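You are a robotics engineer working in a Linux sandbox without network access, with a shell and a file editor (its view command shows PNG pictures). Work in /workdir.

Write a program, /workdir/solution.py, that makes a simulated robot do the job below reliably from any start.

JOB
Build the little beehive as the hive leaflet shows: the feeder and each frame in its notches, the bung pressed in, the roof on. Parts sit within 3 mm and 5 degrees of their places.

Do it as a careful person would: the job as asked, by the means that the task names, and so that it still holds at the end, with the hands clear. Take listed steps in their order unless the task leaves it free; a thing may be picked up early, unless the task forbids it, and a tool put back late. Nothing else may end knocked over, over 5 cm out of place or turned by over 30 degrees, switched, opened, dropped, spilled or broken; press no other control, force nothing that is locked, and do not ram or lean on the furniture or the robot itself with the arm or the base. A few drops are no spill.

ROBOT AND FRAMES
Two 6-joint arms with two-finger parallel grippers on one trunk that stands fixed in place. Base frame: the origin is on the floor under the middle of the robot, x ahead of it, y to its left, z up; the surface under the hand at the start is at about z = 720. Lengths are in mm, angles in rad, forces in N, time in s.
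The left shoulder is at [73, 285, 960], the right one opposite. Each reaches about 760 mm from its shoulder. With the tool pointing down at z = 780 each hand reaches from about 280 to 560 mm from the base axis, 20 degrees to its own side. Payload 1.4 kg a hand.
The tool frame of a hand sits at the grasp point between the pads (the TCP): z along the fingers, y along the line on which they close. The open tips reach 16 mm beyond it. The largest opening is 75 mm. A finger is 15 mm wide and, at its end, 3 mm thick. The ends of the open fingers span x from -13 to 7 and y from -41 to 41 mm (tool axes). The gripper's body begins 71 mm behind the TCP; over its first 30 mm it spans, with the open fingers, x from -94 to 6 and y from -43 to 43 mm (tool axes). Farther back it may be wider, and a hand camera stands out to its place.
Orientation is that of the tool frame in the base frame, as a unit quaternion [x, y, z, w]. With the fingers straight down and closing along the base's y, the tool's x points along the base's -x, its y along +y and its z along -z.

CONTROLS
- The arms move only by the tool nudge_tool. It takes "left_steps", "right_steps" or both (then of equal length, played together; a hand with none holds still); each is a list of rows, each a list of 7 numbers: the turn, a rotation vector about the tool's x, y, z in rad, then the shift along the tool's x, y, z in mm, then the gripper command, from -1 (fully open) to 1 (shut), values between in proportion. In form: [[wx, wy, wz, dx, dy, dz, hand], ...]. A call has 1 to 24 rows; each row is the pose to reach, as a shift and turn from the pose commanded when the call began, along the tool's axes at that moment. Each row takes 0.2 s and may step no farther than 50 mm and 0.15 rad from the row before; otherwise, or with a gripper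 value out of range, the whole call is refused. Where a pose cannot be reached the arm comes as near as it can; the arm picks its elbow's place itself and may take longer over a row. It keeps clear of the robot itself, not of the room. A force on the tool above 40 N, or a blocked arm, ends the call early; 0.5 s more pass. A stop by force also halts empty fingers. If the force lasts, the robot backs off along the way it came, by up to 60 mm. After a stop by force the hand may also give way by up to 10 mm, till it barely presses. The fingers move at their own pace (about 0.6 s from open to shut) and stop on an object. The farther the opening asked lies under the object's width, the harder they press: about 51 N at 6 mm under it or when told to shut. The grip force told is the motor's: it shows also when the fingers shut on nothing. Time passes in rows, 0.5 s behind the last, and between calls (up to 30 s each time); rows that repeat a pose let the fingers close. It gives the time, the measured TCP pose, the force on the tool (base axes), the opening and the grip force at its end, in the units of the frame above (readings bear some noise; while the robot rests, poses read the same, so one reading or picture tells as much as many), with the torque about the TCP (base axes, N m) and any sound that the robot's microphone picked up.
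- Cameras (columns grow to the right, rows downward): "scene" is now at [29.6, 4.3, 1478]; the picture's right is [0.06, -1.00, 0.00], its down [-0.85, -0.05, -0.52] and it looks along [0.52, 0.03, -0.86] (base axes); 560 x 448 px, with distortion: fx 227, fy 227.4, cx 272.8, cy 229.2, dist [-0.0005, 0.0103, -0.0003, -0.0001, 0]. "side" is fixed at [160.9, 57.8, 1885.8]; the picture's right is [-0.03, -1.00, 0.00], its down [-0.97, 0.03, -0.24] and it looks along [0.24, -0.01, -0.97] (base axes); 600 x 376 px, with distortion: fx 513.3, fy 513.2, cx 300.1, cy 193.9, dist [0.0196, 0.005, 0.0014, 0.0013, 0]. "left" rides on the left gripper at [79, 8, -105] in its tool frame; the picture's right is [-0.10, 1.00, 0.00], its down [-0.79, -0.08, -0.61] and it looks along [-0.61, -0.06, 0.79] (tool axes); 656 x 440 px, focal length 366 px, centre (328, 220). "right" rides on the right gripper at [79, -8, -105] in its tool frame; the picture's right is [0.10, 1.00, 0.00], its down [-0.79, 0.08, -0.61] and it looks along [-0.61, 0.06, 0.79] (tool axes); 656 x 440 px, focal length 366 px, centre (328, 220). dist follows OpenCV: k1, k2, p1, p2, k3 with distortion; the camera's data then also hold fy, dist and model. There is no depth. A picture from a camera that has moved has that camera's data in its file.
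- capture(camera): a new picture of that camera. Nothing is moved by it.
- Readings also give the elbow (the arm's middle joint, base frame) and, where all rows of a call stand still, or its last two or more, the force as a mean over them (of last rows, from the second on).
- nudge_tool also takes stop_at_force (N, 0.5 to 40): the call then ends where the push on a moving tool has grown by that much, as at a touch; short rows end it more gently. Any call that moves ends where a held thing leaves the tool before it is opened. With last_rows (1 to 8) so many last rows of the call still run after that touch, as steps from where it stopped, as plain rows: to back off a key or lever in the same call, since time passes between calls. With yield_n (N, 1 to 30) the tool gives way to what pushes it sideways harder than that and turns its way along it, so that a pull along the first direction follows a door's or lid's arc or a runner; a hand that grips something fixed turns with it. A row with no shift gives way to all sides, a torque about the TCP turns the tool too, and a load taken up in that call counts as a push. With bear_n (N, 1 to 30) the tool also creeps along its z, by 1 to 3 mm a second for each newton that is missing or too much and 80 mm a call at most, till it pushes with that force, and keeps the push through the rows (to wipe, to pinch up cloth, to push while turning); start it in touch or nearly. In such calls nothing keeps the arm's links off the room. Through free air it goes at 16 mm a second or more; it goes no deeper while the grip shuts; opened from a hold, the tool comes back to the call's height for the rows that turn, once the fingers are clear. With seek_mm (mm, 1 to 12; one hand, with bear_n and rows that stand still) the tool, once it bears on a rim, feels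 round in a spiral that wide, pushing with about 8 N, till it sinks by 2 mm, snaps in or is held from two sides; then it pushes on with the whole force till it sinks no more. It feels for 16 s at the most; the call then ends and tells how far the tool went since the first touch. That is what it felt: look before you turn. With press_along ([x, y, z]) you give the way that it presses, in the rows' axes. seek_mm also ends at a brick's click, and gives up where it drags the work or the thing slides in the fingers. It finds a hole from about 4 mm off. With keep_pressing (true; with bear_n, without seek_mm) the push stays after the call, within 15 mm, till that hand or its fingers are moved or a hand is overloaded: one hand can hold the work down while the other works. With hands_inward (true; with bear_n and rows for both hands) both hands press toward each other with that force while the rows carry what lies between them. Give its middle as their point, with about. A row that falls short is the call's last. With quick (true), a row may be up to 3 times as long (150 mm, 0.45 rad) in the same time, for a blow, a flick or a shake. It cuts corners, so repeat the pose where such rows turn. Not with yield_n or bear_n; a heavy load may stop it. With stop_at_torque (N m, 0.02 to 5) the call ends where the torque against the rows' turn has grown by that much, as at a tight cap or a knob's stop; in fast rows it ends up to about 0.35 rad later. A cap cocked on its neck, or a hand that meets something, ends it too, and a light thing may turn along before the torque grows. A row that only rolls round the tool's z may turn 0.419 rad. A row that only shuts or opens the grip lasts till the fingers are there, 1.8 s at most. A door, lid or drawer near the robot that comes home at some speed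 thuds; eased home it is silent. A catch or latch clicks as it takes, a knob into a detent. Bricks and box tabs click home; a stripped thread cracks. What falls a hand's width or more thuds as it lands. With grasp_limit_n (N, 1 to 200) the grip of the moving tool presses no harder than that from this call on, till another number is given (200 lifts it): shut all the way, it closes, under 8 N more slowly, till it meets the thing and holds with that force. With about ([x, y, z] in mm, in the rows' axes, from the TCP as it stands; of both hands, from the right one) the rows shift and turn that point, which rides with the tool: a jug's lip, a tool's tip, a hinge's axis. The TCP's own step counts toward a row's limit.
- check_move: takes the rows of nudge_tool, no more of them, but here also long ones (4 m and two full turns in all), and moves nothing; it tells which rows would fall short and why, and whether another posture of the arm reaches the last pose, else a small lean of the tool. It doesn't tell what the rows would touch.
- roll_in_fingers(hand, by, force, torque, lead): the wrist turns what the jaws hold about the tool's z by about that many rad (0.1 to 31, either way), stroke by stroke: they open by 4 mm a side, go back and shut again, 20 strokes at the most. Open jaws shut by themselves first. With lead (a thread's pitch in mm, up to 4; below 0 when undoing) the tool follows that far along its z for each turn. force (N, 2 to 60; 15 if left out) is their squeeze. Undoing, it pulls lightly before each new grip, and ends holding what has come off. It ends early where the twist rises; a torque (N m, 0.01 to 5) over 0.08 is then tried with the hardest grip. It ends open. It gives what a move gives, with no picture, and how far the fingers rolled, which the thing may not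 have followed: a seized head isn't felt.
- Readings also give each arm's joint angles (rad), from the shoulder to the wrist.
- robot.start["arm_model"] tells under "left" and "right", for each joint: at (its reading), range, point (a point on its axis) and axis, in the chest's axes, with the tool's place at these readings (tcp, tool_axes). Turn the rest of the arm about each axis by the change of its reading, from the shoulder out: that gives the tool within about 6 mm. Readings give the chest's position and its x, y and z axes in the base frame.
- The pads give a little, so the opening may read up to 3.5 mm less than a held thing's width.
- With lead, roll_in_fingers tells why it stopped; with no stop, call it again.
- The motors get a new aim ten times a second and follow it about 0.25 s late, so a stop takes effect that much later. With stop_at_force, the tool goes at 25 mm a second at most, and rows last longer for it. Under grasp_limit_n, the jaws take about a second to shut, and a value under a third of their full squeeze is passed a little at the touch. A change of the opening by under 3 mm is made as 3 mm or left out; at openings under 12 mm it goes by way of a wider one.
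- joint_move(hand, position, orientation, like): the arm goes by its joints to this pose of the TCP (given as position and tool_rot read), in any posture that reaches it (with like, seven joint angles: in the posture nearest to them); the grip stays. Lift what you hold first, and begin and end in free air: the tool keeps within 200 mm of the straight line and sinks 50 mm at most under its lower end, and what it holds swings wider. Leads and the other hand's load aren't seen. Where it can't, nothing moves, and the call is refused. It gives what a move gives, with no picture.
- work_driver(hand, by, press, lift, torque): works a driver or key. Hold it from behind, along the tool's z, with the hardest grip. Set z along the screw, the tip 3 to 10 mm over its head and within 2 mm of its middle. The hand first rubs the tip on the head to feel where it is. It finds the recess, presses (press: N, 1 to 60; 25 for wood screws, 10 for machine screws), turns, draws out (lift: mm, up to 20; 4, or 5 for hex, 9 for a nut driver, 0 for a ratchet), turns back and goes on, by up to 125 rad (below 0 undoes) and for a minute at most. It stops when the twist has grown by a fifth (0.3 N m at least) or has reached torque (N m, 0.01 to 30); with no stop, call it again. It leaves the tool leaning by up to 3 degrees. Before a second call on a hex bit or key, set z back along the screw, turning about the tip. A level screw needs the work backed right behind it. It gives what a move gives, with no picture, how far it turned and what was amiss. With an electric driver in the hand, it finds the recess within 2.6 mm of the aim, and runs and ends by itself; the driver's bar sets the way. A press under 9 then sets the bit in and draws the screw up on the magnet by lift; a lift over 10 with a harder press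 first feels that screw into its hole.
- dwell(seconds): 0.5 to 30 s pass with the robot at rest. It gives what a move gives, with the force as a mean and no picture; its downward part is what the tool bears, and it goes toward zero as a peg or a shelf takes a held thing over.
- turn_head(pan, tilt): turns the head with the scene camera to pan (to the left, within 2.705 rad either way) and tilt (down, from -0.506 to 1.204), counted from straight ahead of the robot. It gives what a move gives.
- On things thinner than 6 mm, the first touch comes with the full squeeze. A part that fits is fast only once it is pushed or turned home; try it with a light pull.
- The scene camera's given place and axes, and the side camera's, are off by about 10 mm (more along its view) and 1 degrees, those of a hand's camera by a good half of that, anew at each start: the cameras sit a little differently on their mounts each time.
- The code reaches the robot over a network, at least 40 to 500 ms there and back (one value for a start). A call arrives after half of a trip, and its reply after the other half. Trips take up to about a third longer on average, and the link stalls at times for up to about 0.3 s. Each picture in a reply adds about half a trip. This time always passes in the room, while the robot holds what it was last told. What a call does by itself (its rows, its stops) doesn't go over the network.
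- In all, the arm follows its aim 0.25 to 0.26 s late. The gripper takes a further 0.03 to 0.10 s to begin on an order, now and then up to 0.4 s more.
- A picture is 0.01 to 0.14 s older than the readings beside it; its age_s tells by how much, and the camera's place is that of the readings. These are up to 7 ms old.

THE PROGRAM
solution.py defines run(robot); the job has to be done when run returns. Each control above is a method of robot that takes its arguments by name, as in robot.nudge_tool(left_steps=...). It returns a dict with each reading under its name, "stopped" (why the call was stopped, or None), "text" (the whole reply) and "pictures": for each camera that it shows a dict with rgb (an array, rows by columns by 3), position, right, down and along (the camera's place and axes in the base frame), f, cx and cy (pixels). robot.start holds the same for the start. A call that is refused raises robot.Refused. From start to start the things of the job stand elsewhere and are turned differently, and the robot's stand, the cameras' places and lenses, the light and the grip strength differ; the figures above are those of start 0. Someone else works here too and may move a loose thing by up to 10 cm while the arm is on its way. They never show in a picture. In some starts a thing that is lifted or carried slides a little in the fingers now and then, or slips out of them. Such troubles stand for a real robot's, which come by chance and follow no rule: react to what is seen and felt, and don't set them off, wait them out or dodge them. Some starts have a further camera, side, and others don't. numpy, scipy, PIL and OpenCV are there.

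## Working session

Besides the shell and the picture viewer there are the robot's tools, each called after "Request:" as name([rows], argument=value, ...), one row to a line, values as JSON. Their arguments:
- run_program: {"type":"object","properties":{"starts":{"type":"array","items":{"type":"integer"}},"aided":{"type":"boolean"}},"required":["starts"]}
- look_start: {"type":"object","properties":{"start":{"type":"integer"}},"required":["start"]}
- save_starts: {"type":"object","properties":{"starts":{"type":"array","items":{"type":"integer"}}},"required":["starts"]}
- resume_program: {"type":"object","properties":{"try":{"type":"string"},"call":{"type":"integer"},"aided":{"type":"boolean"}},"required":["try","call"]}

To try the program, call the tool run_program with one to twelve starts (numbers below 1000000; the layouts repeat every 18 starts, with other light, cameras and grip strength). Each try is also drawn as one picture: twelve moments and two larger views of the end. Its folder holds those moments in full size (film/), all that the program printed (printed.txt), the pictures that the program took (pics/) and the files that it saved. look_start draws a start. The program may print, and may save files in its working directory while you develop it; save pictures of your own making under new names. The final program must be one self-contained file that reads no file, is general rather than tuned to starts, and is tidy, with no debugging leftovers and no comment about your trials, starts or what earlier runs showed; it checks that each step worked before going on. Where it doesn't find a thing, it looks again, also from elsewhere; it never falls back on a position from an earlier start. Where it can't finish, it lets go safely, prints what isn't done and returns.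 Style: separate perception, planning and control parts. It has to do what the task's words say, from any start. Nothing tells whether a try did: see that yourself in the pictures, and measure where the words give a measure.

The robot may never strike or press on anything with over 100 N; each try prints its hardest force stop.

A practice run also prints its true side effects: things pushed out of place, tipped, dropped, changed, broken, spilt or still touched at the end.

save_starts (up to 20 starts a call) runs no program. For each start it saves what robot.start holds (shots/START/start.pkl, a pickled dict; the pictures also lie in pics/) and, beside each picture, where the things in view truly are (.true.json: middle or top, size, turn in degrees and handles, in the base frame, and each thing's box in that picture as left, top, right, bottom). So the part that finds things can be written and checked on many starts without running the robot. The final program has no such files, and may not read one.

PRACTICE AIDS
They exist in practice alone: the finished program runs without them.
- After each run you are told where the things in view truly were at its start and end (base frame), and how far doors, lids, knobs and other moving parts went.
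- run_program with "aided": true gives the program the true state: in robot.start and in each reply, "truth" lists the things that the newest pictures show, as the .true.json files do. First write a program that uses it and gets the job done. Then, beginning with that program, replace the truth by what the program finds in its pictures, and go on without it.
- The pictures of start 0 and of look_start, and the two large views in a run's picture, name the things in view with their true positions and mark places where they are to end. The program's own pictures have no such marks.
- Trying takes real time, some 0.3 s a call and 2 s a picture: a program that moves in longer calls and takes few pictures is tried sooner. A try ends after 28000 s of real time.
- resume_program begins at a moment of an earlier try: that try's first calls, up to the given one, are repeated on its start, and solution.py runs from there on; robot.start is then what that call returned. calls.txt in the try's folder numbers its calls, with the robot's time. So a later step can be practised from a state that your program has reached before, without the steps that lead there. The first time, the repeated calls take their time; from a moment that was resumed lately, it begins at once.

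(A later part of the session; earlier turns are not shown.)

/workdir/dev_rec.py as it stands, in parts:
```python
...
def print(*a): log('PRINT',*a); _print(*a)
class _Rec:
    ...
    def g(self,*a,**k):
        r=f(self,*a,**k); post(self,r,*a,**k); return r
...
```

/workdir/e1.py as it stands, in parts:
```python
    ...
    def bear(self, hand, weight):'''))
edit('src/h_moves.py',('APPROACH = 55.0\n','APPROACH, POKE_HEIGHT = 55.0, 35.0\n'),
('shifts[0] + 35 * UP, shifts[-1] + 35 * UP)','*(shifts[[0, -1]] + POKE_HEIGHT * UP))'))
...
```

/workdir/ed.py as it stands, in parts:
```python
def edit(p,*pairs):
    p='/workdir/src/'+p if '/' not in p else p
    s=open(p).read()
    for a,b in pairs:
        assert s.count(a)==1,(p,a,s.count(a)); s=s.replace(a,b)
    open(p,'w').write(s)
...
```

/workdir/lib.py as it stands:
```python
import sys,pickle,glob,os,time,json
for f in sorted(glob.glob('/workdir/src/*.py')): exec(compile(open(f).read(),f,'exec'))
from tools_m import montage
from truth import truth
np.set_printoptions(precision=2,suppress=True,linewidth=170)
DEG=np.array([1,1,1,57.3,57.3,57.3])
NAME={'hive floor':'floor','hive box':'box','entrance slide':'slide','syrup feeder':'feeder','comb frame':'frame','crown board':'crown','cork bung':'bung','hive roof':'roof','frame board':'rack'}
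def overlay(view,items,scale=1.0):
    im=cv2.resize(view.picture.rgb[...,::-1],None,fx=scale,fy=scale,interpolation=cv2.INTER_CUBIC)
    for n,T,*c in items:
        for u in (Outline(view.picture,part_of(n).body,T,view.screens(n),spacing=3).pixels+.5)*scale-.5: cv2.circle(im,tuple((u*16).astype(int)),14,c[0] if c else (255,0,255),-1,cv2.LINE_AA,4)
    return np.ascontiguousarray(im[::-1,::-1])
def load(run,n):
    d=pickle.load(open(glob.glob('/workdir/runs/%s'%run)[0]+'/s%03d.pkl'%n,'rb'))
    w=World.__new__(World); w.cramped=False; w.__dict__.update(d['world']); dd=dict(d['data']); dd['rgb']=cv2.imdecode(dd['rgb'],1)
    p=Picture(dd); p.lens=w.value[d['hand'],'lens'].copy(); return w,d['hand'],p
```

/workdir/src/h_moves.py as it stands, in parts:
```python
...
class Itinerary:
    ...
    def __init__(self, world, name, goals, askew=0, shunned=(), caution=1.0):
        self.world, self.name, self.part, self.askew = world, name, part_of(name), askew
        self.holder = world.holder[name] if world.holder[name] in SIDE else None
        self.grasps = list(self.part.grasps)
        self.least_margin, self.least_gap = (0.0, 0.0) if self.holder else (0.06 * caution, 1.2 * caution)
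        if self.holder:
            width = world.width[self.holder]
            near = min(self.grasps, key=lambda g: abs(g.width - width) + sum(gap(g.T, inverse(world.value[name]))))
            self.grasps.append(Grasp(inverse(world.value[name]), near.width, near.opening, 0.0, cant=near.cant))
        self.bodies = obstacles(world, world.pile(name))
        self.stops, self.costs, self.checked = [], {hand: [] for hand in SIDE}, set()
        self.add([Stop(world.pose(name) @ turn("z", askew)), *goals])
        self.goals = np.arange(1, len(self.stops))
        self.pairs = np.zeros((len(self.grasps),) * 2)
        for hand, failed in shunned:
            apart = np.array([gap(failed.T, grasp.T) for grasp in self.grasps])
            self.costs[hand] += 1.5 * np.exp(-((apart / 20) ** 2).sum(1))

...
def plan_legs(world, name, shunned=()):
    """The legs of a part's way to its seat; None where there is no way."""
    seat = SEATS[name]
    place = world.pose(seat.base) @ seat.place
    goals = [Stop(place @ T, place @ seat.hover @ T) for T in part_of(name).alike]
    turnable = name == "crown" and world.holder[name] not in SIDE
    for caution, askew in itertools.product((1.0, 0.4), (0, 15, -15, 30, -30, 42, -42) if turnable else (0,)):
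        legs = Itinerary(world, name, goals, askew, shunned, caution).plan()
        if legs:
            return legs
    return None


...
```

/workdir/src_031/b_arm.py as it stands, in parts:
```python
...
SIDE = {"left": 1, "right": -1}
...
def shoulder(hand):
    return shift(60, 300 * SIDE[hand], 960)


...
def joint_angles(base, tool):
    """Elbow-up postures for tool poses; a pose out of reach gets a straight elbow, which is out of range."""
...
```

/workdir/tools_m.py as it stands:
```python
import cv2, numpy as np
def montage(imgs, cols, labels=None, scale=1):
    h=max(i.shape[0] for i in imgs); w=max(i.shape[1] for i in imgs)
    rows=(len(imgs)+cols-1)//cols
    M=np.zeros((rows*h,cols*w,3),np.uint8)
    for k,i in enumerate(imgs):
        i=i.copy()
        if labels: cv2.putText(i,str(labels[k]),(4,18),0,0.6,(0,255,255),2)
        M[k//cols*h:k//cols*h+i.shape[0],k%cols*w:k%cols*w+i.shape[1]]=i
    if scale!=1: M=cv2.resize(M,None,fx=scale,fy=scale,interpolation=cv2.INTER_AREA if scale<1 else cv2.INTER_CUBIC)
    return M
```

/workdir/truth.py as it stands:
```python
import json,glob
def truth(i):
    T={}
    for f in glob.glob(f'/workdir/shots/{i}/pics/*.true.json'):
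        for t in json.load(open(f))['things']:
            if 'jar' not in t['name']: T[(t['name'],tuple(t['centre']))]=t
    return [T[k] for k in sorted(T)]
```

Request:
run_program(starts=[13,49,31,6,16,11], aided=true)

```text
start 13: the program ran to its end; ended at 190 s after 109 calls; force stops 0; side effects: none; picture: runs/033_start13/film.png
truly, at the start (base frame, mm): hive box middle [263.0, 393.0, 782.0], turned -95.0 degrees; entrance slide middle [380.0, -504.0, 725.0], turned 167.0 degrees; comb frame middle [311.0, -133.0, 776.0], turned -89.0 degrees; comb frame middle [312.0, -167.0, 776.0], turned -89.0 degrees; comb frame middle [313.0, -201.0, 776.0], turned -89.0 degrees; comb frame middle [313.0, -235.0, 776.0], turned -89.0 degrees; comb frame middle [314.0, -269.0, 776.0], turned -89.0 degrees; syrup feeder middle [201.0, -277.0, 760.0], turned -165.0 degrees; crown board middle [527.0, -281.0, 743.0], turned 177.0 degrees; hive roof middle [505.0, 443.0, 761.0], turned -91.0 degrees; cork bung middle [438.0, -397.0, 741.0], turned 119.0 degrees; frame board middle [396.0, -261.0, 767.0], turned -89.0 degrees; hive floor middle [395.0, 50.0, 739.0], turned -90.0 degrees; bottled plums jar middle [336.0, -670.0, 1003.0], turned 168.0 degrees; hive box board middle [384.0, 374.0, 725.0], turned -90.0 degrees; hive leaflet middle [684.0, 42.0, 853.0], turned -89.0 degrees
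truly, at the end (base frame, mm): hive box middle [410.0, 49.0, 802.0], turned -90.0 degrees; entrance slide middle [380.0, -504.0, 725.0], turned 167.0 degrees; comb frame middle [311.0, -133.0, 776.0], turned -89.0 degrees; comb frame middle [312.0, -167.0, 776.0], turned -89.0 degrees; comb frame middle [313.0, -201.0, 776.0], turned -89.0 degrees; comb frame middle [313.0, -235.0, 776.0], turned -89.0 degrees; comb frame middle [314.0, -269.0, 776.0], turned -89.0 degrees; syrup feeder middle [413.0, -36.0, 812.0], turned -90.0 degrees; crown board middle [527.0, -281.0, 743.0], turned 177.0 degrees; hive roof middle [505.0, 443.0, 761.0], turned -91.0 degrees; cork bung middle [438.0, -397.0, 741.0], turned 119.0 degrees; bottled plums jar middle [336.0, -670.0, 1003.0], turned 168.0 degrees
The hive is built.

start 49: the program ran to its end; ended at 149 s after 89 calls; force stops 0; side effects: none; picture: runs/033_start49/film.png
truly, at the start (base frame, mm): hive box middle [263.0, 393.0, 782.0], turned -95.0 degrees; entrance slide middle [380.0, -504.0, 725.0], turned 167.0 degrees; comb frame middle [311.0, -133.0, 776.0], turned -89.0 degrees; comb frame middle [312.0, -167.0, 776.0], turned -89.0 degrees; comb frame middle [313.0, -201.0, 776.0], turned -89.0 degrees; comb frame middle [313.0, -235.0, 776.0], turned -89.0 degrees; comb frame middle [314.0, -269.0, 776.0], turned -89.0 degrees; syrup feeder middle [201.0, -277.0, 760.0], turned -165.0 degrees; crown board middle [527.0, -281.0, 743.0], turned 177.0 degrees; hive roof middle [505.0, 443.0, 761.0], turned -91.0 degrees; cork bung middle [438.0, -397.0, 741.0], turned 119.0 degrees; frame board middle [396.0, -261.0, 767.0], turned -89.0 degrees; hive floor middle [395.0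, 50.0, 739.0], turned -90.0 degrees; bottled plums jar middle [336.0, -670.0, 1003.0], turned 168.0 degrees; hive box board middle [384.0, 374.0, 725.0], turned -90.0 degrees; bottled plums jar middle [213.0, -670.0, 1003.0], turned -176.0 degrees
truly, at the end (base frame, mm): hive box middle [411.0, 49.0, 802.0], turned -90.0 degrees; entrance slide middle [380.0, -504.0, 725.0], turned 167.0 degrees; comb frame middle [311.0, -133.0, 776.0], turned -89.0 degrees; comb frame middle [312.0, -167.0, 776.0], turned -89.0 degrees; comb frame middle [313.0, -201.0, 776.0], turned -89.0 degrees; comb frame middle [313.0, -235.0, 776.0], turned -89.0 degrees; comb frame middle [314.0, -269.0, 776.0], turned -89.0 degrees; syrup feeder middle [417.0, -36.0, 812.0], turned 90.0 degrees; crown board middle [527.0, -281.0, 743.0], turned 177.0 degrees; hive roof middle [505.0, 443.0, 761.0], turned -91.0 degrees; cork bung middle [438.0, -397.0, 741.0], turned 119.0 degrees; bottled plums jar middle [336.0, -670.0, 1003.0], turned 168.0 degrees; bottled plums jar middle [213.0, -670.0, 1003.0], turned -176.0 degrees
The hive is built.

start 31: the program ran to its end; ended at 147 s after 89 calls; force stops 0; side effects: none; picture: runs/033_start31/film.png
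truly, at the start (base frame, mm): hive box middle [263.0, 393.0, 782.0], turned -95.0 degrees; entrance slide middle [380.0, -504.0, 725.0], turned 167.0 degrees; comb frame middle [311.0, -133.0, 776.0], turned -89.0 degrees; comb frame middle [312.0, -167.0, 776.0], turned -89.0 degrees; comb frame middle [313.0, -201.0, 776.0], turned -89.0 degrees; comb frame middle [313.0, -235.0, 776.0], turned -89.0 degrees; comb frame middle [314.0, -269.0, 776.0], turned -89.0 degrees; syrup feeder middle [201.0, -277.0, 760.0], turned -165.0 degrees; crown board middle [527.0, -281.0, 743.0], turned 177.0 degrees; hive roof middle [505.0, 443.0, 761.0], turned -91.0 degrees; cork bung middle [438.0, -397.0, 741.0], turned 119.0 degrees; hive floor middle [395.0, 50.0, 739.0], turned -90.0 degrees; frame board middle [396.0, -261.0, 767.0], turned -89.0 degrees; hive box board middle [384.0, 374.0, 725.0], turned -90.0 degrees; bottled plums jar middle [336.0, -670.0, 1003.0], turned 168.0 degrees; hive leaflet middle [684.0, 42.0, 853.0], turned -89.0 degrees
truly, at the end (base frame, mm): hive box middle [411.0, 50.0, 802.0], turned -90.0 degrees; entrance slide middle [380.0, -504.0, 725.0], turned 167.0 degrees; comb frame middle [311.0, -133.0, 776.0], turned -89.0 degrees; comb frame middle [312.0, -167.0, 776.0], turned -89.0 degrees; comb frame middle [313.0, -201.0, 776.0], turned -89.0 degrees; comb frame middle [313.0, -235.0, 776.0], turned -89.0 degrees; comb frame middle [314.0, -269.0, 776.0], turned -89.0 degrees; syrup feeder middle [416.0, -35.0, 812.0], turned 90.0 degrees; crown board middle [527.0, -281.0, 743.0], turned 177.0 degrees; hive roof middle [505.0, 443.0, 761.0], turned -91.0 degrees; cork bung middle [438.0, -397.0, 741.0], turned 119.0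 degrees; bottled plums jar middle [336.0, -670.0, 1003.0], turned 168.0 degrees; bottled plums jar middle [213.0, -670.0, 1003.0], turned -176.0 degrees
The hive is built.

start 6: the program ran to its end; ended at 181 s after 120 calls; force stops 1, the hardest at 40 N; side effects: none; picture: runs/033_start6/film.png
truly, at the start (base frame, mm): hive box middle [448.0, 398.0, 782.0], turned -95.0 degrees; entrance slide middle [353.0, -365.0, 725.0], turned -79.0 degrees; comb frame middle [464.0, -145.0, 776.0], turned -89.0 degrees; comb frame middle [464.0, -179.0, 776.0], turned -89.0 degrees; comb frame middle [464.0, -213.0, 776.0], turned -89.0 degrees; comb frame middle [465.0, -247.0, 776.0], turned -89.0 degrees; comb frame middle [465.0, -281.0, 776.0], turned -89.0 degrees; syrup feeder middle [639.0, -183.0, 770.0], turned -124.0 degrees; crown board middle [656.0, -378.0, 743.0], turned -72.0 degrees; hive roof middle [634.0, 383.0, 763.0], turned -95.0 degrees; cork bung middle [488.0, -326.0, 741.0], turned 117.0 degrees; hive floor middle [545.0, 50.0, 739.0], turned -90.0 degrees; frame board middle [547.0, -275.0, 767.0], turned -89.0 degrees; bottled plums jar middle [363.0, -670.0, 1003.0], turned -176.0 degrees; bottled ratatouille jar middle [122.0, -671.0, 1003.0], turned -166.0 degrees; hive box board middle [544.0, 391.0, 725.0], turned -95.0 degrees
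truly, at the end (base frame, mm): hive box middle [560.0, 50.0, 802.0], turned -90.0 degrees; entrance slide middle [353.0, -365.0, 725.0], turned -79.0 degrees; comb frame middle [464.0, -145.0, 776.0], turned -89.0 degrees; comb frame middle [464.0, -179.0, 776.0], turned -89.0 degrees; comb frame middle [464.0, -213.0, 776.0], turned -89.0 degrees; comb frame middle [465.0, -247.0, 776.0], turned -89.0 degrees; comb frame middle [465.0, -281.0, 776.0], turned -89.0 degrees; syrup feeder middle [565.0, -35.0, 812.0], turned -90.0 degrees; crown board middle [656.0, -378.0, 743.0], turned -72.0 degrees; hive roof middle [634.0, 383.0, 763.0], turned -95.0 degrees; cork bung middle [488.0, -326.0, 741.0], turned 117.0 degrees; bottled plums jar middle [363.0, -670.0, 1003.0], turned -176.0 degrees
Trouble: the feeder met something on its way into the box.
Trouble: something holds the right hand back.
Trouble: the right arm was stopped in row 1 (right hand): the force on the tool passed its limit at 40 N (the readings are from after the stop); the commanded pose is now the measured one.
The hive is built.

start 16: the program ran to its end; ended at 201 s after 91 calls; force stops 0; side effects: none; picture: runs/033_start16/film.png
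truly, at the start (base frame, mm): hive box middle [343.0, 382.0, 782.0], turned -94.0 degrees; entrance slide middle [334.0, -441.0, 728.0], turned -65.0 degrees; comb frame middle [375.0, -129.0, 776.0], turned -93.0 degrees; comb frame middle [373.0, -163.0, 776.0], turned -93.0 degrees; comb frame middle [371.0, -197.0, 776.0], turned -93.0 degrees; comb frame middle [369.0, -231.0, 776.0], turned -93.0 degrees; comb frame middle [368.0, -265.0, 776.0], turned -93.0 degrees; syrup feeder middle [257.0, -227.0, 760.0], turned 7.0 degrees; crown board middle [531.0, -238.0, 743.0], turned -93.0 degrees; hive roof middle [530.0, 370.0, 763.0], turned -94.0 degrees; cork bung middle [380.0, -315.0, 741.0], turned 38.0 degrees; frame board middle [450.0, -263.0, 767.0], turned -93.0 degrees; hive floor middle [445.0, 50.0, 739.0], turned -90.0 degrees
truly, at the end (base frame, mm): hive box middle [460.0, 50.0, 802.0], turned -90.0 degrees; entrance slide middle [334.0, -441.0, 728.0], turned -65.0 degrees; comb frame middle [375.0, -129.0, 776.0], turned -93.0 degrees; comb frame middle [373.0, -163.0, 776.0], turned -93.0 degrees; comb frame middle [371.0, -197.0, 776.0], turned -93.0 degrees; comb frame middle [369.0, -231.0, 776.0], turned -93.0 degrees; comb frame middle [368.0, -265.0, 776.0], turned -93.0 degrees; syrup feeder middle [465.0, -36.0, 812.0], turned 90.0 degrees; crown board middle [531.0, -238.0, 743.0], turned -93.0 degrees; hive roof middle [530.0, 370.0, 763.0], turned -94.0 degrees; cork bung middle [380.0, -315.0, 741.0], turned 38.0 degrees; bottled plums jar middle [263.0, -670.0, 1003.0], turned -176.0 degrees; bottled plums jar middle [386.0, -670.0, 1003.0], turned 168.0 degrees
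The hive is built.

start 11: the program ran to its end; ended at 121 s after 69 calls; force stops 0; side effects: none; picture: runs/033_start11/film.png
truly, at the start (base frame, mm): hive box middle [323.0, 353.0, 782.0], turned -78.0 degrees; entrance slide middle [391.0, -477.0, 743.0], turned 102.0 degrees; comb frame middle [358.0, -240.0, 776.0], turned -90.0 degrees; comb frame middle [358.0, -274.0, 776.0], turned -90.0 degrees; comb frame middle [358.0, -308.0, 776.0], turned -90.0 degrees; comb frame middle [358.0, -342.0, 776.0], turned -90.0 degrees; comb frame middle [358.0, -376.0, 776.0], turned -90.0 degrees; syrup feeder middle [283.0, -154.0, 760.0], turned 134.0 degrees; crown board middle [520.0, -340.0, 743.0], turned -90.0 degrees; hive roof middle [579.0, 358.0, 762.0], turned -114.0 degrees; cork bung middle [339.0, -539.0, 733.0], turned 98.0 degrees; hive floor middle [445.0, -50.0, 739.0], turned -90.0 degrees; frame board middle [440.0, -370.0, 767.0], turned -90.0 degrees; hive box board middle [428.0, 282.0, 725.0], turned -90.0 degrees
truly, at the end (base frame, mm): hive box middle [461.0, -51.0, 802.0], turned -90.0 degrees; entrance slide middle [391.0, -477.0, 743.0], turned 102.0 degrees; comb frame middle [358.0, -240.0, 776.0], turned -90.0 degrees; comb frame middle [358.0, -274.0, 776.0], turned -90.0 degrees; comb frame middle [358.0, -308.0, 776.0], turned -90.0 degrees; comb frame middle [358.0, -342.0, 776.0], turned -90.0 degrees; comb frame middle [358.0, -376.0, 776.0], turned -90.0 degrees; syrup feeder middle [465.0, -136.0, 812.0], turned 90.0 degrees; crown board middle [520.0, -340.0, 743.0], turned -90.0 degrees; hive roof middle [579.0, 358.0, 762.0], turned -114.0 degrees; cork bung middle [339.0, -539.0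, 733.0], turned 98.0 degrees; bottled plums jar middle [263.0, -770.0, 1003.0], turned -176.0 degrees; bottled ratatouille jar middle [22.0, -771.0, 1003.0], turned -166.0 degrees; bottled plums jar middle [386.0, -770.0, 1003.0], turned 168.0 degrees
The hive is built.
```

```bash
cd /workdir; for s in 13 49 31 6 16 11; do echo == $s; sed -n '/PLAN feeder/,$p' runs/033_start$s/log.txt | grep "PLAN\|INHAND\|see feeder\|fingers\|PRINT" | head -14 | cut -c1-130; done
```

```text
== 13
PLAN feeder ['r w19 t15 a0 @[30. -1.  1.]', 'r w18 t9 a0 @[ 0.  0. -0.]']
   see feeder True 0.82 n162 [ 1.2 -3.3  0.8  0.3  0.3 -0.3]
  fingers right 0 18.9 52.5 [0.4, 0.0, 0.0]
   see feeder True 0.79 n137 [-1.7  0.6  3.   0.6 -0.   0.3]
  INHAND up [ -9.6 -12.3 -55.1] tilt 0.6891324434327074 18.9
PLAN feeder ['r w19 t15 a0 @[31. -2. -1.]', 'r w18 t9 a0 @[ 0.  0. -0.]']
   see feeder True 0.73/0.73/0.72 n138 [-0.7  0.2 -0.1 -0.   1.5 -0.5]
  INHAND up [-11.1 -12.2 -54.9] tilt 1.6015102235715313 18.9
  fingers right 31 31.1 0.1 [1.1, -0.6, 0.9]
PLAN feeder ['r w18 t9 a0 @[ 0.  0. -0.]']
   see feeder True 0.80 n167 [ 0.3 -7.9 -2.1  1.2 -0.1  0.1]
  fingers right 0 17.3 52.3 [0.3, 0.0, 1.2]
   see feeder True 0.84 n115 [ 2.4 -0.1 -0.7  0.5  0.1  1. ]
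  INHAND up [-10.2  -0.5 -56.4] tilt 2.454210763018037 17.3
== 49
PLAN feeder ['r w19 t24 a0 @[ 0. -1.  2.]', 'r w18 t9 a0 @[ 0.  0. -0.]']
   see feeder True 0.77/0.78 n233 [-3.5 -4.5 -0.7  0.4  0.9 -0.4]
  fingers right 0 19.7 52.4 [0.1, -0.3, 0.2]
   see feeder True 0.71/0.72/0.70 n185 [-1.3 -0.3 -0.4  0.5 -0.1  0.1]
  INHAND up [ -9.   21.9 -52.2] tilt 0.7035108964788753 19.7
PLAN feeder ['r w19 t24 a0 @[ 1. -1.  1.]', 'r w18 t9 a0 @[ 0.  0. -0.]']
   see feeder True 0.69/0.69/0.69 n184 [-0.1 -0.2 -0.2 -0.1  0.3  0. ]
  INHAND up [ -8.7  21.9 -52.2] tilt 0.49043224722465345 19.7
  fingers right 31 30.7 0.0 [-0.7, -0.3, 0.2]
PLAN feeder ['r w18 t9 a0 @[ 0.  0. -0.]']
   see feeder True 0.80 n159 [-1.8  0.8 -0.5 -0.5  0.9  1.2]
  fingers right 0 17.3 52.0 [0.6, -1.4, 0.2]
   see feeder True 0.81 n99 [ 0.1  0.4 -0.2  0.2  0.8 -0.3]
  INHAND up [ -9.3   0.2 -56.5] tilt 1.4959001122941056 17.3
== 31
PLAN feeder ['r w19 t24 a0 @[ 0. -1.  2.]', 'r w18 t9 a0 @[ 0.  0. -0.]']
   see feeder True 0.74/0.76 n250 [-0.9 -2.9 -1.3  0.5  0.2 -0.2]
  fingers right 0 19.5 51.6 [-1.0, -0.9, 0.8]
   see feeder True 0.73/0.72/0.73 n196 [-2.2  0.4  0.5 -0.1 -0.4  0.4]
  INHAND up [ -9.4  21.4 -52.3] tilt 0.3801294604067808 19.5
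PLAN feeder ['r w19 t24 a0 @[ 2. -2.  1.]', 'r w18 t9 a0 @[ 0.  0. -0.]']
   see feeder True 0.72/0.73/0.74 n194 [-0.1  0.  -0.3 -0.1  0.1 -0. ]
  INHAND up [ -9.3  21.3 -52.4] tilt 0.21993372566778982 19.5
  fingers right 31 30.4 0.1 [1.8, 2.6, 0.1]
PLAN feeder ['r w18 t9 a0 @[ 0.  0. -0.]']
   see feeder True 0.78 n168 [-0.1  0.3  0.4 -0.2 -0.4  0. ]
  fingers right 0 17.2 52.0 [-0.3, -0.5, 1.2]
   see feeder True 0.83 n76 [-0.6  0.4 -0.1 -0.7  0.4  0.1]
  INHAND up [ -9.5  -0.6 -56.5] tilt 0.8174883469803834 17.2
== 6
PLAN feeder ['r w19 t32 a0 @[0. 1. 2.]', 'r w18 t29 a0 @[-20.   0.   0.]']
   see feeder True 0.75/0.75 n232 [ 3.4 -3.4 -0.1 -0.2 -0.8  0.3]
  fingers right 0 17.2 56.2 [-2.0, 0.5, 0.6]
   see feeder True 0.49/0.52/0.71 n119 [ 1.3  1.  -1.2 12.5  2.7 -0.1]
  INHAND up [-29.6   0.2 -49.1] tilt 10.91922519843585 17.2
PLAN feeder ['r w18 t30 a0 @[-2.  0.  2.]']
   see feeder True 0.70/0.69/0.72 n118 [-1.1 -0.3 -0.9  0.7  1.5 -0.2]
  INHAND up [-30.5  -0.4 -48.5] tilt 1.8122161960378658 17.2
   see feeder True 0.80 n201 [-0.7 -0.5  2.5 -0.  -1.6 -0.2]
PRINT Trouble: the feeder met something on its way into the box.
  fingers right 0 17.2 55.9 [5.4, 4.1, 5.0]
PLAN feeder ['r w18 t30 a0 @[-1.  0.  0.]']
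   see feeder True 0.70/0.70/0.71 n117 [-0.1 -0.1 -0.2  0.1 -0.9  0. ]
  INHAND up [-28.3  -0.4 -49.8] tilt 0.07313045867222358 17.2
== 16
PLAN feeder ['r w19 t24 a0 @[0. 1. 2.]', 'r w18 t19 a0 @[0. 0. 0.]']
   see feeder True 0.71/0.71 n271 [-0.7 -1.2  2.1 -0.2 -0.4 -0.3]
  fingers right 0 19.8 50.6 [1.5, 0.9, 0.2]
   see feeder True 0.63/0.64/0.65 n214 [-2.4  0.7 -1.4 -0.6  0.6  0. ]
  INHAND up [ -8.6 -22.  -52.2] tilt 0.5991339512326702 19.8
PLAN feeder ['r w19 t24 a0 @[1. 1. 3.]', 'r w18 t19 a0 @[0. 0. 0.]']
   see feeder True 0.72/0.73/0.73 n212 [-0.6  0.1 -0.7  0.2  0.1  0.3]
  INHAND up [ -8.5 -21.8 -52.3] tilt 0.2216842577163245 19.8
  fingers right 31 30.8 0.1 [1.4, 0.6, 0.0]
PLAN feeder ['r w18 t19 a0 @[0. 0. 0.]']
   see feeder True 0.76/0.76 n158 [ 0.4  0.2 -1.6 -0.9  0.2  0.6]
  fingers right 0 17.3 50.9 [-2.1, -0.1, 0.9]
   see feeder True 0.82 n134 [-0.1  0.1  1.1 -0.2 -0.4 -0.3]
  INHAND up [-19.9  -0.2 -53.7] tilt 0.9181075011644521 17.3
== 11
PLAN feeder ['r w19 t15 a0 @[ 0. -1.  1.]', 'r w18 t9 a0 @[ 0.  0. -0.]']
   see feeder True 0.75/0.75 n253 [0.  0.5 0.1 0.1 0.  0.1]
  fingers right 0 18.4 57.9 [0.8, -0.5, 0.7]
   see feeder True 0.81 n107 [ 0.7 -0.4  1.4 -8.9 -0.9  0.1]
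  INHAND up [-10.7   3.6 -56.2] tilt 8.453090387403021 17.3
PLAN feeder ['r w18 t11 a0 @[-1. -0.  0.]']
   see feeder True 0.78/0.77/0.77 n125 [ 0.4  0.3  0.4 -0.5 -0.2 -0.6]
  INHAND up [-10.8   3.1 -56.2] tilt 0.270479526180221 17.3
   see feeder True 0.78/0.79/0.78/0.79 n193 [ 0.2 -0.1 -0.3  0.1  0.  -0.3]
   see feeder True 0.80 n103 [-0.2  0.  -0.2  0.   0.2  0.1]
  INHAND up [-10.6   3.2 -56.2] tilt 1.6275405456343086 17.3
   see feeder True 0.80 n171 [ 0.2 -0.2  0.1 -0.3 -0.2  0.1]
   see feeder True 0.83 n85 [ 0.1  0.1  0.2  0.1  0.1 -0. ]
  INHAND up [-10.7   3.1 -56.2] tilt 0.5189229894868792 17.3
```

```bash
cd /workdir; sed -n '/PLAN feeder/,$p' runs/033_start6/log.txt | sed -n '12,75p' | cut -c1-170
```

```text
PLAN feeder ['r w18 t30 a0 @[-2.  0.  2.]']
  go right [554.4 -33.8 947.9] call 53
  go left [433.9  99.6 977.4] call 54
shot 17 right call 55 t 94 real 563 cpu 27 mem 252
   see box True 0.81 n365 [ 4.3  2.1  1.7  0.2 -0.5  0.4]
   see feeder True 0.70/0.69/0.72 n118 [-1.1 -0.3 -0.9  0.7  1.5 -0.2]
  INHAND up [-30.5  -0.4 -48.5] tilt 1.8122161960378658 17.2
shot 18 left call 56 t 94 real 569 cpu 28 mem 252
   see box True 0.83 n600 [-3.7 -2.8 -3.3  0.3  0.6 -0.5]
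   see feeder True 0.80 n201 [-0.7 -0.5  2.5 -0.  -1.6 -0.2]
  line_up [0.7 1.2] call 58
  lead False [10.4 17.5] [5.7, 5.3, 5.5] call 59
PRINT Trouble: the feeder met something on its way into the box.
  fingers right 0 17.2 55.9 [5.4, 4.1, 5.0]
  misfit feeder [ 8.8 78.9  0.1] sd [0.9 1.1 1.2 0.4 0.3 0.3] [  6.5 -81.7 168.2]
  go left [ 303.8  303.9 1238.5] call 62
PLAN feeder ['r w18 t30 a0 @[-1.  0.  0.]']
  go right [561.7 -32.5 952.5] call 63
  go left [435.1 100.  975.4] call 64
shot 19 right call 65 t 109 real 657 cpu 29 mem 252
   see box True 0.47/0.83 n377 [ 8.5  2.8  3.1  0.2 -0.5  0.1]
   see feeder True 0.70/0.70/0.71 n117 [-0.1 -0.1 -0.2  0.1 -0.9  0. ]
  INHAND up [-28.3  -0.4 -49.8] tilt 0.07313045867222358 17.2
shot 20 left call 66 t 109 real 664 cpu 30 mem 252
   see box True 0.86 n614 [-3.2 -3.  -1.2  0.1  0.1 -0.4]
   see feeder True 0.82 n204 [-1.4 -0.2 -0.2 -0.1  0.1 -0.1]
PRINT Trouble: something holds the right hand back.
  fingers right 0 17.2 55.7 [-26.9, -16.3, -11.1]
  misfit feeder [14.7 83.5  0.3] sd [0.6 0.5 0.4 0.3 0.2 0.3] [-11.2 -92.5 173.1]
  NOTE 69 stopped in row 1 (right hand): the force on the tool passed its limit at 40 N (the readings are from after the stop); the commande [] [-1.2, 0.4, -0.8] [-5.2, -
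PRINT Trouble: the right arm was stopped in row 1 (right hand): the force on the tool passed its limit at 40 N (the readings are from after the stop); the commanded pose 
  fingers right 0 17.2 56.0 [9.2, 5.1, 1.7]
  misfit feeder [17.5 71.5  0.1] sd [0.7 0.6 0.4 0.3 0.2 0.3] [-13.2 -92.6 159.5]
  go left [ 300.7  305.3 1241.4] call 72
PLAN feeder ['r w18 t29 a0 @[-1.  0.  1.]', 'r w18 t39 a0 @[0. 0. 0.]']
  go right [392.6 126.9 821.3] call 75
shot 21 right call 76 t 128 real 783 cpu 34 mem 269
   see feeder True 0.71/0.72/0.72 n118 [-0.2 -0.   0.9  0.3  1.7  0. ]
  INHAND up [-30.   -0.5 -48.8] tilt 1.2685597418403187 17.2
  bear -0.15 [391.4 123.1 794.4] [-0.4, -0.6, 0.6] call 79
  bear 0.0 [391.9 122.9 794.5] [2.2, 2.9, -0.3] call 80
  fingers right 27 27.1 0.1 [-1.1, -0.6, -0.4]
  misfit feeder [234.1 -55.2  60.1] sd [3.9 3.3 3.2 2.  2.1 2. ] [-169.5   76.6   36.6]
PLAN feeder ['r w18 t39 a0 @[0. 0. 0.]']
  go right [375.4  91.5 837.8] call 83
shot 22 right call 84 t 135 real 830 cpu 35 mem 269
   see box True 0.66/0.72 n230 [-6.9 -3.6 -5.6 -0.1  0.1 -0.4]
   see feeder True 0.74/0.74 n179 [ 1.3 -0.7  0.1  0.2 -0.8 -0.1]
  line_up [1.9 0.3] call 86
  line_up [1.5 0.8] call 88
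  fingers right 0 17.2 56.3 [-1.4, -1.6, 0.3]
shot 23 right call 91 t 143 real 869 cpu 35 mem 269
   see feeder True 0.70/0.74/0.74 n119 [-1.9 -0.3 -0.3  0.9  0.5  0.3]
  INHAND up [-37.   -0.8 -43.7] tilt 1.3533556083832343 17.2
PLAN feeder ['r w18 t39 a0 @[0. 0. 1.]']
  go right [560.1 -31.8 949.1] call 94
  go left [456.7 114.3 982.1] call 95
shot 24 right call 96 t 153 real 930 cpu 37 mem 269
   see box True 0.72/0.84 n283 [-7.8 -6.3 -2.3  0.2  0.6 -0.5]
   see feeder True 0.68/0.67/0.67 n119 [-0.1 -0.2 -0.4  0.   0.3 -0.2]
  INHAND up [-37.2  -0.8 -43.5] tilt 0.2270319034001094 17.2
shot 25 left call 97 t 153 real 937 cpu 38 mem 269
   see box True 0.81 n567 [ 0.7  2.1 -1.9  0.1  0.2 -0.1]
   see feeder True 0.79 n205 [ 2.1  0.4 -0.1  0.1  0.5  0.3]
```

```bash
cd /workdir; awk '$1>=52 && $1<=72' runs/033_start6/trace.txt | cut -c1-170; cat show.py | head -30; python show.py v/out.png 2 1 033_start6 17 18 19 20 2>&1 | tail -3
```

```text
52 r 6 t89.5 [ 611.9  -95.1 1007.8] lead [-1.2 -0.2 11.4] [ 0.3 -1.2 -0. ] F [6.9 3.4 1.8] w 17.2 56.2 
53 r 4 t90.9 [553.6 -24.8 959.9] lead [2.7 0.1 3.4] [ 0.  -0.4  0.1] F [ 1.8  1.2 -0.8] w 17.2 56.4 
54 l 11 t94.4 [438.7  98.4 979.6] lead [-1.5 -0.5 -4.6] [ 0.2  0.4 -0.1] F [-3.   1.5  0.4] w 74.8 0.1 
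57 r 1 t96.5 [562.1 -23.2 964.2] lead [ 0.5 -1.7 -1. ] [-0.2  0.4 -0.2] F [-8.3 -5.1 -3.7] w 17.2 56.4 
58 r 1 t97.3 [559.6 -22.6 961.5] lead [ 0.8  0.3 -0.2] [-0.1  0.  -0.1] F [-6.5 -3.8 -2.9] w 17.2 56.2 
59 r 8 t99.5 [565.4 -18.8 938.5] lead [ -3.7  -3.7 -13.1] [-1.1  1.6  0. ] F [5.7 5.3 5.5] w 17.2 56.3 
60 r 3 t100.7 [565.9 -19.2 939.2] lead [ -4.2  -3.3 -13.8] [-1.1  1.7  0. ] F [5.4 4.1 5. ] w 17.2 55.9 
61 r 3 t101.8 [564.6 -21.2 954. ] lead [2.8 0.8 4.9] [ 0.3 -0.6 -0.1] F [-8.5 -5.8 -3.3] w 17.2 56.2 
62 l 11 t104.7 [ 304.1  303.  1239.6] lead [-1.4 -0.1  0.9] [0.2 0.1 0.1] F [ 0.5 -1.7 -3.2] w 74.8 0.1 
63 r 1 t105.5 [561.8 -22.4 965.9] lead [-0.1 -0.1 -3.3] [-0.4  0.6  0.1] F [-8.9 -5.4 -4.2] w 17.2 55.4 
64 l 11 t109.0 [438.6  97.1 976.6] lead [-2.  -0.4 -4.5] [-0.   0.5 -0.4] F [ 0.5 -0.2  1.2] w 74.8 0.0 
67 r 1 t112.0 [557.  -27.3 945.9] lead [ 5.6  2.2 11. ] [ 0.8 -1.4 -0.2] F [-33.3 -19.8 -12.8] w 17.2 56.0 
68 r 3 t113.2 [556.8 -27.6 945.5] lead [ 5.8  2.5 11.4] [ 0.8 -1.5 -0.2] F [-26.9 -16.3 -11.1] w 17.2 55.7 
69 r 1 t114.1 [557.2 -27.2 943.6] lead [0. 0. 0.] [0. 0. 0.] F [-5.2 -4.  -2.4] w 17.2 56.0 STOP
70 r 3 t115.3 [554.8 -27.4 931.3] lead [ 2.4  0.2 12.3] [ 0.9 -1.6 -0.1] F [9.2 5.1 1.7] w 17.2 56.0 
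71 r 2 t116.3 [546.7 -31.9 963.4] lead [ 0.9 -0.2 -4.8] [-0.3  0.5 -0.3] F [-3.8 -2.3 -2.8] w 17.2 55.9 
72 l 11 t119.2 [ 300.8  303.7 1242. ] lead [ 1.7  0.3 -1.7] [-0.   0.5 -0.3] F [-1.   2.2 -5.3] w 74.8 0.1 
# show.py out cols scale run n...   : pictures with the belief after them (next shot's world is not used) drawn in
from lib import *
out,cols,scale,run=sys.argv[1],int(sys.argv[2]),float(sys.argv[3]),sys.argv[4]; I=[];L=[]
for n in map(int,sys.argv[5:]):
    w,h,p=load(run,n); v=View(w,h,p)
    I.append(overlay(v,[] if os.environ.get('RAW') else [(k,v.back@w.pose(k)) for k in w.holder],scale)); L.append('%d %s'%(n,h))
cv2.imwrite('v/'+out+'.png',montage(I,cols,L,1.0))
```

```bash
cd /workdir; export OMP_NUM_THREADS=1 OPENBLAS_NUM_THREADS=1; cat > t_.py <<'E'
from lib import *
np.set_printoptions(precision=3)
for c in pickle.load(open('runs/033_start6/calls.pkl','rb')):
    if 52<=c[0]<=71 and c[1]=='right': print(c[0],'cmd',joint_angles(shoulder('right'),c[2]),'got',joint_angles(shoulder('right'),c[3]),c[6])
d=pickle.load(open('shots/6/start.pkl','rb')) if os.path.exists('shots/6/start.pkl') else None
print([j['range'] for j in d['arm_model']['right']['joints']] if d and 'joints' in d['arm_model']['right'] else d['arm_model']['right'])
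# force readings against elbow angle in all recent runs
rows=[]
for r in sorted(glob.glob('runs/03[13]_*/calls.pkl')+glob.glob('runs/029_*/calls.pkl')):
    for c in pickle.load(open(r,'rb')): rows.append((joint_angles(shoulder(c[1]),c[2])[2],joint_angles(shoulder(c[1]),c[3])[2],np.linalg.norm(c[6]),np.linalg.norm(c[2][:3,3]-c[3][:3,3])))
R=np.array(rows)
for a,b in zip([0,.3,.4,.45,.5,.55,.6,.7,.8,1,1.3],[.3,.4,.45,.5,.55,.6,.7,.8,1,1.3,3]):
    S=R[(R[:,0]>=a)&(R[:,0]<b)]
    if len(S): print(a,b,len(S),'got-cmd',np.percentile(S[:,1]-S[:,0],[5,50,95]),'F',np.percentile(S[:,2],[50,95,100]).round(),'lead',np.percentile(S[:,3],[50,95]).round(1))
E
python t_.py | cut -c1-400
```

```text
52 cmd [ 0.375  0.719  0.87   0.768 -0.237 -0.701] got [ 0.374  0.741  0.864  0.772 -0.233 -0.701] [6.9 3.4 1.8]
53 cmd [ 0.539  0.911  0.636  1.038 -0.245 -0.543] got [ 0.54   0.896  0.675  1.021 -0.245 -0.549] [ 1.8  1.2 -0.8]
57 cmd [ 0.532  0.987  0.49   1.112 -0.24  -0.532] got [ 0.535  0.97   0.522  1.089 -0.241 -0.531] [-8.3 -5.1 -3.7]
58 cmd [ 0.538  0.995  0.481  1.122 -0.244 -0.542] got [ 0.538  0.979  0.511  1.106 -0.241 -0.541] [-6.5 -3.8 -2.9]
59 cmd [ 0.537  0.902  0.805  0.879 -0.244 -0.536] got [ 0.539  0.894  0.78   0.879 -0.244 -0.539] [5.7 5.3 5.5]
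60 cmd [ 0.537  0.902  0.805  0.879 -0.244 -0.536] got [ 0.539  0.893  0.781  0.877 -0.245 -0.537] [5.4 4.1 5. ]
61 cmd [ 0.536  0.931  0.631  0.988 -0.246 -0.537] got [ 0.537  0.92   0.667  0.975 -0.246 -0.537] [-8.5 -5.8 -3.3]
63 cmd [ 0.536  1.001  0.464  1.127 -0.24  -0.536] got [ 0.536  0.977  0.502  1.103 -0.241 -0.538] [-8.9 -5.4 -4.2]
67 cmd [ 0.53   1.044  0.397  1.169 -0.232 -0.527] got [ 0.531  1.001  0.516  1.121 -0.232 -0.526] [-33.3 -19.8 -12.8]
68 cmd [ 0.53   1.044  0.397  1.169 -0.232 -0.527] got [ 0.531  1.001  0.518  1.121 -0.23  -0.525] [-26.9 -16.3 -11.1]
69 cmd [ 0.531  0.996  0.536  1.107 -0.233 -0.531] got [ 0.531  0.996  0.536  1.107 -0.233 -0.531] [-5.2 -4.  -2.4]
70 cmd [ 0.531  0.996  0.536  1.107 -0.233 -0.531] got [ 0.533  1.027  0.516  1.128 -0.233 -0.531] [9.2 5.1 1.7]
71 cmd [ 0.533  1.006  0.445  1.213 -0.233 -0.53 ] got [ 0.533  0.977  0.485  1.191 -0.231 -0.525] [-3.8 -2.3 -2.8]
{'at': [0.11432, 0.01484, 0.0, 1.70187, 1.41162, 1.56678, 0.11572], 'range': [[-2.58309, 3.01942], [-1.53589, 2.05949], [0.0, 0.0], [0.03491, 3.05433], [-1.53589, 1.53589], [0.03491, 3.10669], [-2.05949, 2.05949]], 'point': [[60.0, -300.0, -40.9], [79.9, -297.7, 0.0], [79.9, -297.7, 0.0], [83.8, -297.2, 264.0], [333.2, -268.6, 287.7], [373.5, -264.0, 214.2], [334.7, -268.3, 178.4]], 'axis': [[0.0,
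0 0.3 34 got-cmd [0.647 0.999 1.821] F [ 3.  7. 11.] lead [630.7 974.5]
0.3 0.4 4 got-cmd [0.045 0.119 0.12 ] F [21. 40. 41.] lead [12.8 13.5]
0.4 0.45 6 got-cmd [0.03  0.047 0.056] F [ 7. 10. 10.] lead [15.1 38.1]
0.45 0.5 17 got-cmd [-0.02  0.03  0.29] F [ 8. 12. 12.] lead [ 12.2 176.5]
0.5 0.55 13 got-cmd [-0.02   0.016  0.665] F [ 7. 13. 13.] lead [  5.1 259.5]
0.55 0.6 30 got-cmd [-0.013  0.012  1.162] F [ 5. 12. 14.] lead [  9.1 691.5]
0.6 0.7 82 got-cmd [-0.025  0.007  0.053] F [ 7. 14. 14.] lead [ 7.6 17.3]
0.7 0.8 266 got-cmd [-0.017  0.009  0.047] F [ 6. 13. 15.] lead [ 9.5 17.8]
0.8 1 737 got-cmd [-0.028  0.003  0.029] F [ 5. 12. 15.] lead [ 6.1 31.7]
1 1.3 1290 got-cmd [-0.029  0.001  0.022] F [ 4. 10. 13.] lead [ 3.7 31.8]
1.3 3 2355 got-cmd [-0.017 -0.     0.016] F [ 3.  7. 16.] lead [ 3.2 27. ]
```

```bash
cd /workdir; export OMP_NUM_THREADS=1 OPENBLAS_NUM_THREADS=1; cat > t_.py <<'E'
from lib import *
np.set_printoptions(precision=2)
for r in sorted(glob.glob('runs/03[13]_*/calls.pkl')+glob.glob('runs/029_*/calls.pkl')):
    C=pickle.load(open(r,'rb')); print(r,end=' ')
    for h in SIDE:
        S=[c for c in C if c[1]==h]; L=np.array([np.linalg.norm(c[2][:3,3]-c[3][:3,3]) for c in S]); e=np.array([joint_angles(shoulder(h),c[2])[2] for c in S]); g=np.array([joint_angles(shoulder(h),c[3])[2] for c in S])
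        print(h,len(S),'lead med %.0f last10 %.0f'%(np.median(L),np.median(L[-10:])),'first>30:',[S[i][0] for i in np.flatnonzero(L>30)[:1]],'min got %.2f'%g.min(),end=' | ')
    print()
    for c in C:
        q=joint_angles(shoulder(c[1]),c[2])
        if .25<q[2]<.47 and np.linalg.norm(c[2][:3,3]-c[3][:3,3])<50: print('     ',c[0],c[1],q,joint_angles(shoulder(c[1]),c[3]),c[6])
E
python t_.py | cut -c1-200; grep -h -B3 -A3 STOP runs/031_start100/trace.txt | cut -c1-150; grep -h NOTE runs/029*/log.txt runs/03[13]*/log.txt | sed 's/[-0-9.]\+/#/g' | cut -c1-150 | sort | uniq -c | sort -rn | head
```

```text
runs/029_start58/calls.pkl left 124 lead med 4 last10 23 first>30: [412] min got 0.57 | right 177 lead med 3 last10 3 first>30: [] min got 0.56 | 
runs/029_start60/calls.pkl left 307 lead med 7 last10 10 first>30: [604] min got 0.47 | right 310 lead med 11 last10 13 first>30: [124] min got 0.45 | 
      120 right [ 0.54  1.07  0.44  1.2  -0.24 -0.54] [ 0.54  1.02  0.49  1.15 -0.23 -0.55] [-7.8 -4.5 -0.9]
      121 right [ 0.54  1.07  0.44  1.2  -0.24 -0.54] [ 0.54  1.02  0.49  1.16 -0.23 -0.55] [-2.7 -1.6  0.8]
      359 right [ 0.67  1.08  0.42  1.01 -0.4  -0.63] [ 0.67  1.02  0.46  0.96 -0.4  -0.62] [-6. -6. -2.]
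      365 right [ 0.68  1.09  0.46  0.94 -0.45 -0.63] [ 0.68  1.09  0.46  0.94 -0.45 -0.63] [6.5 4.3 0.6]
      366 right [ 0.68  1.09  0.46  0.94 -0.45 -0.63] [ 0.67  1.08  0.46  0.95 -0.45 -0.63] [3.1 1.7 1.1]
      367 right [ 0.67  1.16  0.44  1.12 -0.45 -0.63] [ 0.68  1.1   0.47  1.   -0.44 -0.63] [5.9 5.7 6.2]
      775 left [-0.08  1.38  0.41  1.36  0.63 -1.6 ] [-0.07  1.33  0.47  1.33  0.63 -1.6 ] [-5.2  0.6  0.8]
runs/029_start62/calls.pkl left 154 lead med 4 last10 12 first>30: [465] min got 0.74 | right 191 lead med 3 last10 3 first>30: [] min got 0.58 | 
runs/029_start66/calls.pkl left 192 lead med 13 last10 617 first>30: [199] min got 0.45 | right 182 lead med 3 last10 135 first>30: [509] min got 0.74 | 
      195 left [-0.62  1.2   0.36  1.56 -0.02 -0.98] [-0.62  1.14  0.48  1.44 -0.02 -0.98] [-7.9  5.  -1.8]
runs/029_start69/calls.pkl left 27 lead med 3 last10 9 first>30: [] min got 1.13 | right 112 lead med 2 last10 1 first>30: [] min got 1.12 | 
runs/029_start71/calls.pkl left 352 lead med 5 last10 5 first>30: [36] min got 0.49 | right 229 lead med 4 last10 4 first>30: [759] min got 0.56 | 
runs/031_start100/calls.pkl left 110 lead med 4 last10 13 first>30: [465] min got 0.87 | right 234 lead med 3 last10 3 first>30: [] min got 0.61 | 
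runs/031_start102/calls.pkl left 25 lead med 3 last10 9 first>30: [] min got 1.14 | right 259 lead med 3 last10 2 first>30: [] min got 1.13 | 
runs/031_start105/calls.pkl left 138 lead med 4 last10 10 first>30: [] min got 0.79 | right 204 lead med 3 last10 3 first>30: [75] min got 0.60 | 
runs/031_start107/calls.pkl left 167 lead med 4 last10 5 first>30: [39] min got 0.42 | right 236 lead med 4 last10 22 first>30: [524] min got 0.49 | 
      438 left [-0.56  1.27  0.39  0.65 -0.17 -0.06] [-0.56  1.25  0.42  0.63 -0.18 -0.06] [ 4.4 -2.4  0.6]
runs/031_start94/calls.pkl left 120 lead med 3 last10 2 first>30: [] min got 0.78 | right 209 lead med 4 last10 4 first>30: [] min got 0.56 | 
runs/031_start96/calls.pkl left 158 lead med 4 last10 12 first>30: [441] min got 0.67 | right 215 lead med 3 last10 3 first>30: [] min got 0.80 | 
runs/033_start11/calls.pkl left 22 lead med 2 last10 4 first>30: [] min got 1.02 | right 24 lead med 2 last10 3 first>30: [] min got 1.04 | 
runs/033_start13/calls.pkl left 23 lead med 4 last10 4 first>30: [] min got 0.96 | right 55 lead med 4 last10 4 first>30: [] min got 1.03 | 
runs/033_start16/calls.pkl left 24 lead med 3 last10 3 first>30: [] min got 1.14 | right 41 lead med 2 last10 3 first>30: [] min got 0.79 | 
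runs/033_start31/calls.pkl left 23 lead med 4 last10 5 first>30: [] min got 0.97 | right 39 lead med 2 last10 3 first>30: [] min got 0.99 | 
runs/033_start49/calls.pkl left 23 lead med 3 last10 4 first>30: [] min got 0.91 | right 39 lead med 2 last10 2 first>30: [] min got 1.01 | 
runs/033_start6/calls.pkl left 30 lead med 4 last10 4 first>30: [] min got 0.84 | right 59 lead med 5 last10 5 first>30: [] min got 0.49 | 
      63 right [ 0.54  1.    0.46  1.13 -0.24 -0.54] [ 0.54  0.98  0.5   1.1  -0.24 -0.54] [-8.9 -5.4 -4.2]
      67 right [ 0.53  1.04  0.4   1.17 -0.23 -0.53] [ 0.53  1.    0.52  1.12 -0.23 -0.53] [-33.3 -19.8 -12.8]
      68 right [ 0.53  1.04  0.4   1.17 -0.23 -0.53] [ 0.53  1.    0.52  1.12 -0.23 -0.53] [-26.9 -16.3 -11.1]
      71 right [ 0.53  1.01  0.44  1.21 -0.23 -0.53] [ 0.53  0.98  0.49  1.19 -0.23 -0.53] [-3.8 -2.3 -2.8]
128 r 3 t245.2 [498.9 -83.1 911.8] lead [1.1 1.3 5. ] [ 0.1 -0.7 -0. ] F [-4.5 -4.4 -2.4] w 26.9 0.1 
131 l 19 t251.6 [ 196.1  516.5 1235.6] lead [-1.3 -1.9  1.5] [ 0.2 -0.1  0.1] F [ 1.4 -0.3  2. ] w 74.9 0.0 
132 r 5 t253.3 [ 354.6 -174.7  857.7] lead [-0.6 -0.5  0.2] [-0.1 -0.2  0.2] F [1.4 0.7 0.3] w 26.9 0.0 
134 r 2 t255.3 [ 369.6 -177.7  836. ] lead [0. 0. 0.] [0. 0. 0.] F [-0.5  0.7 -0.3] w 26.9 0.1 STOP
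135 r 2 t256.3 [ 353.5 -177.   856.8] lead [-2.1 -0.2 -0.2] [-0.2  0.  -0.4] F [ 2.4  0.8 -0.4] w 26.9 0.0 
136 r 17 t260.4 [ 191.2 -512.6 1242. ] lead [-1.9  0.5  0.2] [-0.1  0.  -0.3] F [-0.8  1.2 -6. ] w 26.9 0.0 
137 r 17 t264.9 [ 355.  -176.4  858.6] lead [-1.  -0.9 -2.2] [-0.2  0.1  0.1] F [4.1 2.9 0.2] w 26.9 0.0 
      7   NOTE #  ['heard: snap'] [#, #, #] [#, #, #]
      4   NOTE # stopped in row # (right hand): the force on the tool passed its limit at # N (the readings are from after the stop); the commande [] [#, #, #
      3   NOTE # stopped in row # (right hand): the arm was blocked; the commanded pose is now the measured one ['the right forearm leant on something, up to 
      3   NOTE # stopped in row # (left hand): the arm was blocked (hand on something outside); the commanded pose is now the measured one [] [#, #, #] [#, #,
      2   NOTE # stopped in row # (right hand): the arm was blocked (hand on something outside); the commanded pose is now the measured one ['heard: snap'] [#
      2   NOTE # stopped in row # (left hand): the force on the tool passed its limit at # N (the readings are from after the stop); the commanded [] [#, #, #
      1   NOTE # stopped in row # (left hand): the force on the tool passed its limit at # N (the readings are from after the stop); the commande [] [#, #, #]
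      1   NOTE #  ['the right forearm leant on something, up to # N'] [#, #, #] [#, #, #]
```

```bash
cd /workdir; export OMP_NUM_THREADS=1 OPENBLAS_NUM_THREADS=1; python - <<'E'
from ed import *
edit('h_moves.py',('''        self.least_margin, self.least_gap = (0.0, 0.0) if self.holder else (0.06 * caution, 1.2 * caution)
        if self.holder:
''','''        self.least_margin, self.least_gap = 0.08 * caution, 1.2 * caution
        if self.holder:
            self.least_margin, self.least_gap = 0.06 * caution - 0.02, 0.0
'''),('itertools.product((1.0, 0.4),','itertools.product((1.0, 0.3),'))
E
timeout 500 python mc.py 5:7 | cut -c1-400; ./build.sh dev_rec.py; rm -rf src_034; cp -r src src_034
```

```text
031_start94 of 20 299s 0 roof h36; 2 roof h96; 3 roof h24; 4 roof t60h72; 6 roof h96; 10 roof h48; 12 slide t12; 15 slide t144; 17 roof t60h96
029_start58 of 20 128s 0 roof h36; 2 roof h96; 3 roof h24; 4 roof t60h72; 6 roof h96; 10 roof h48; 12 slide t12; 15 slide t144; 17 roof t60h96
2866 solution.py
```

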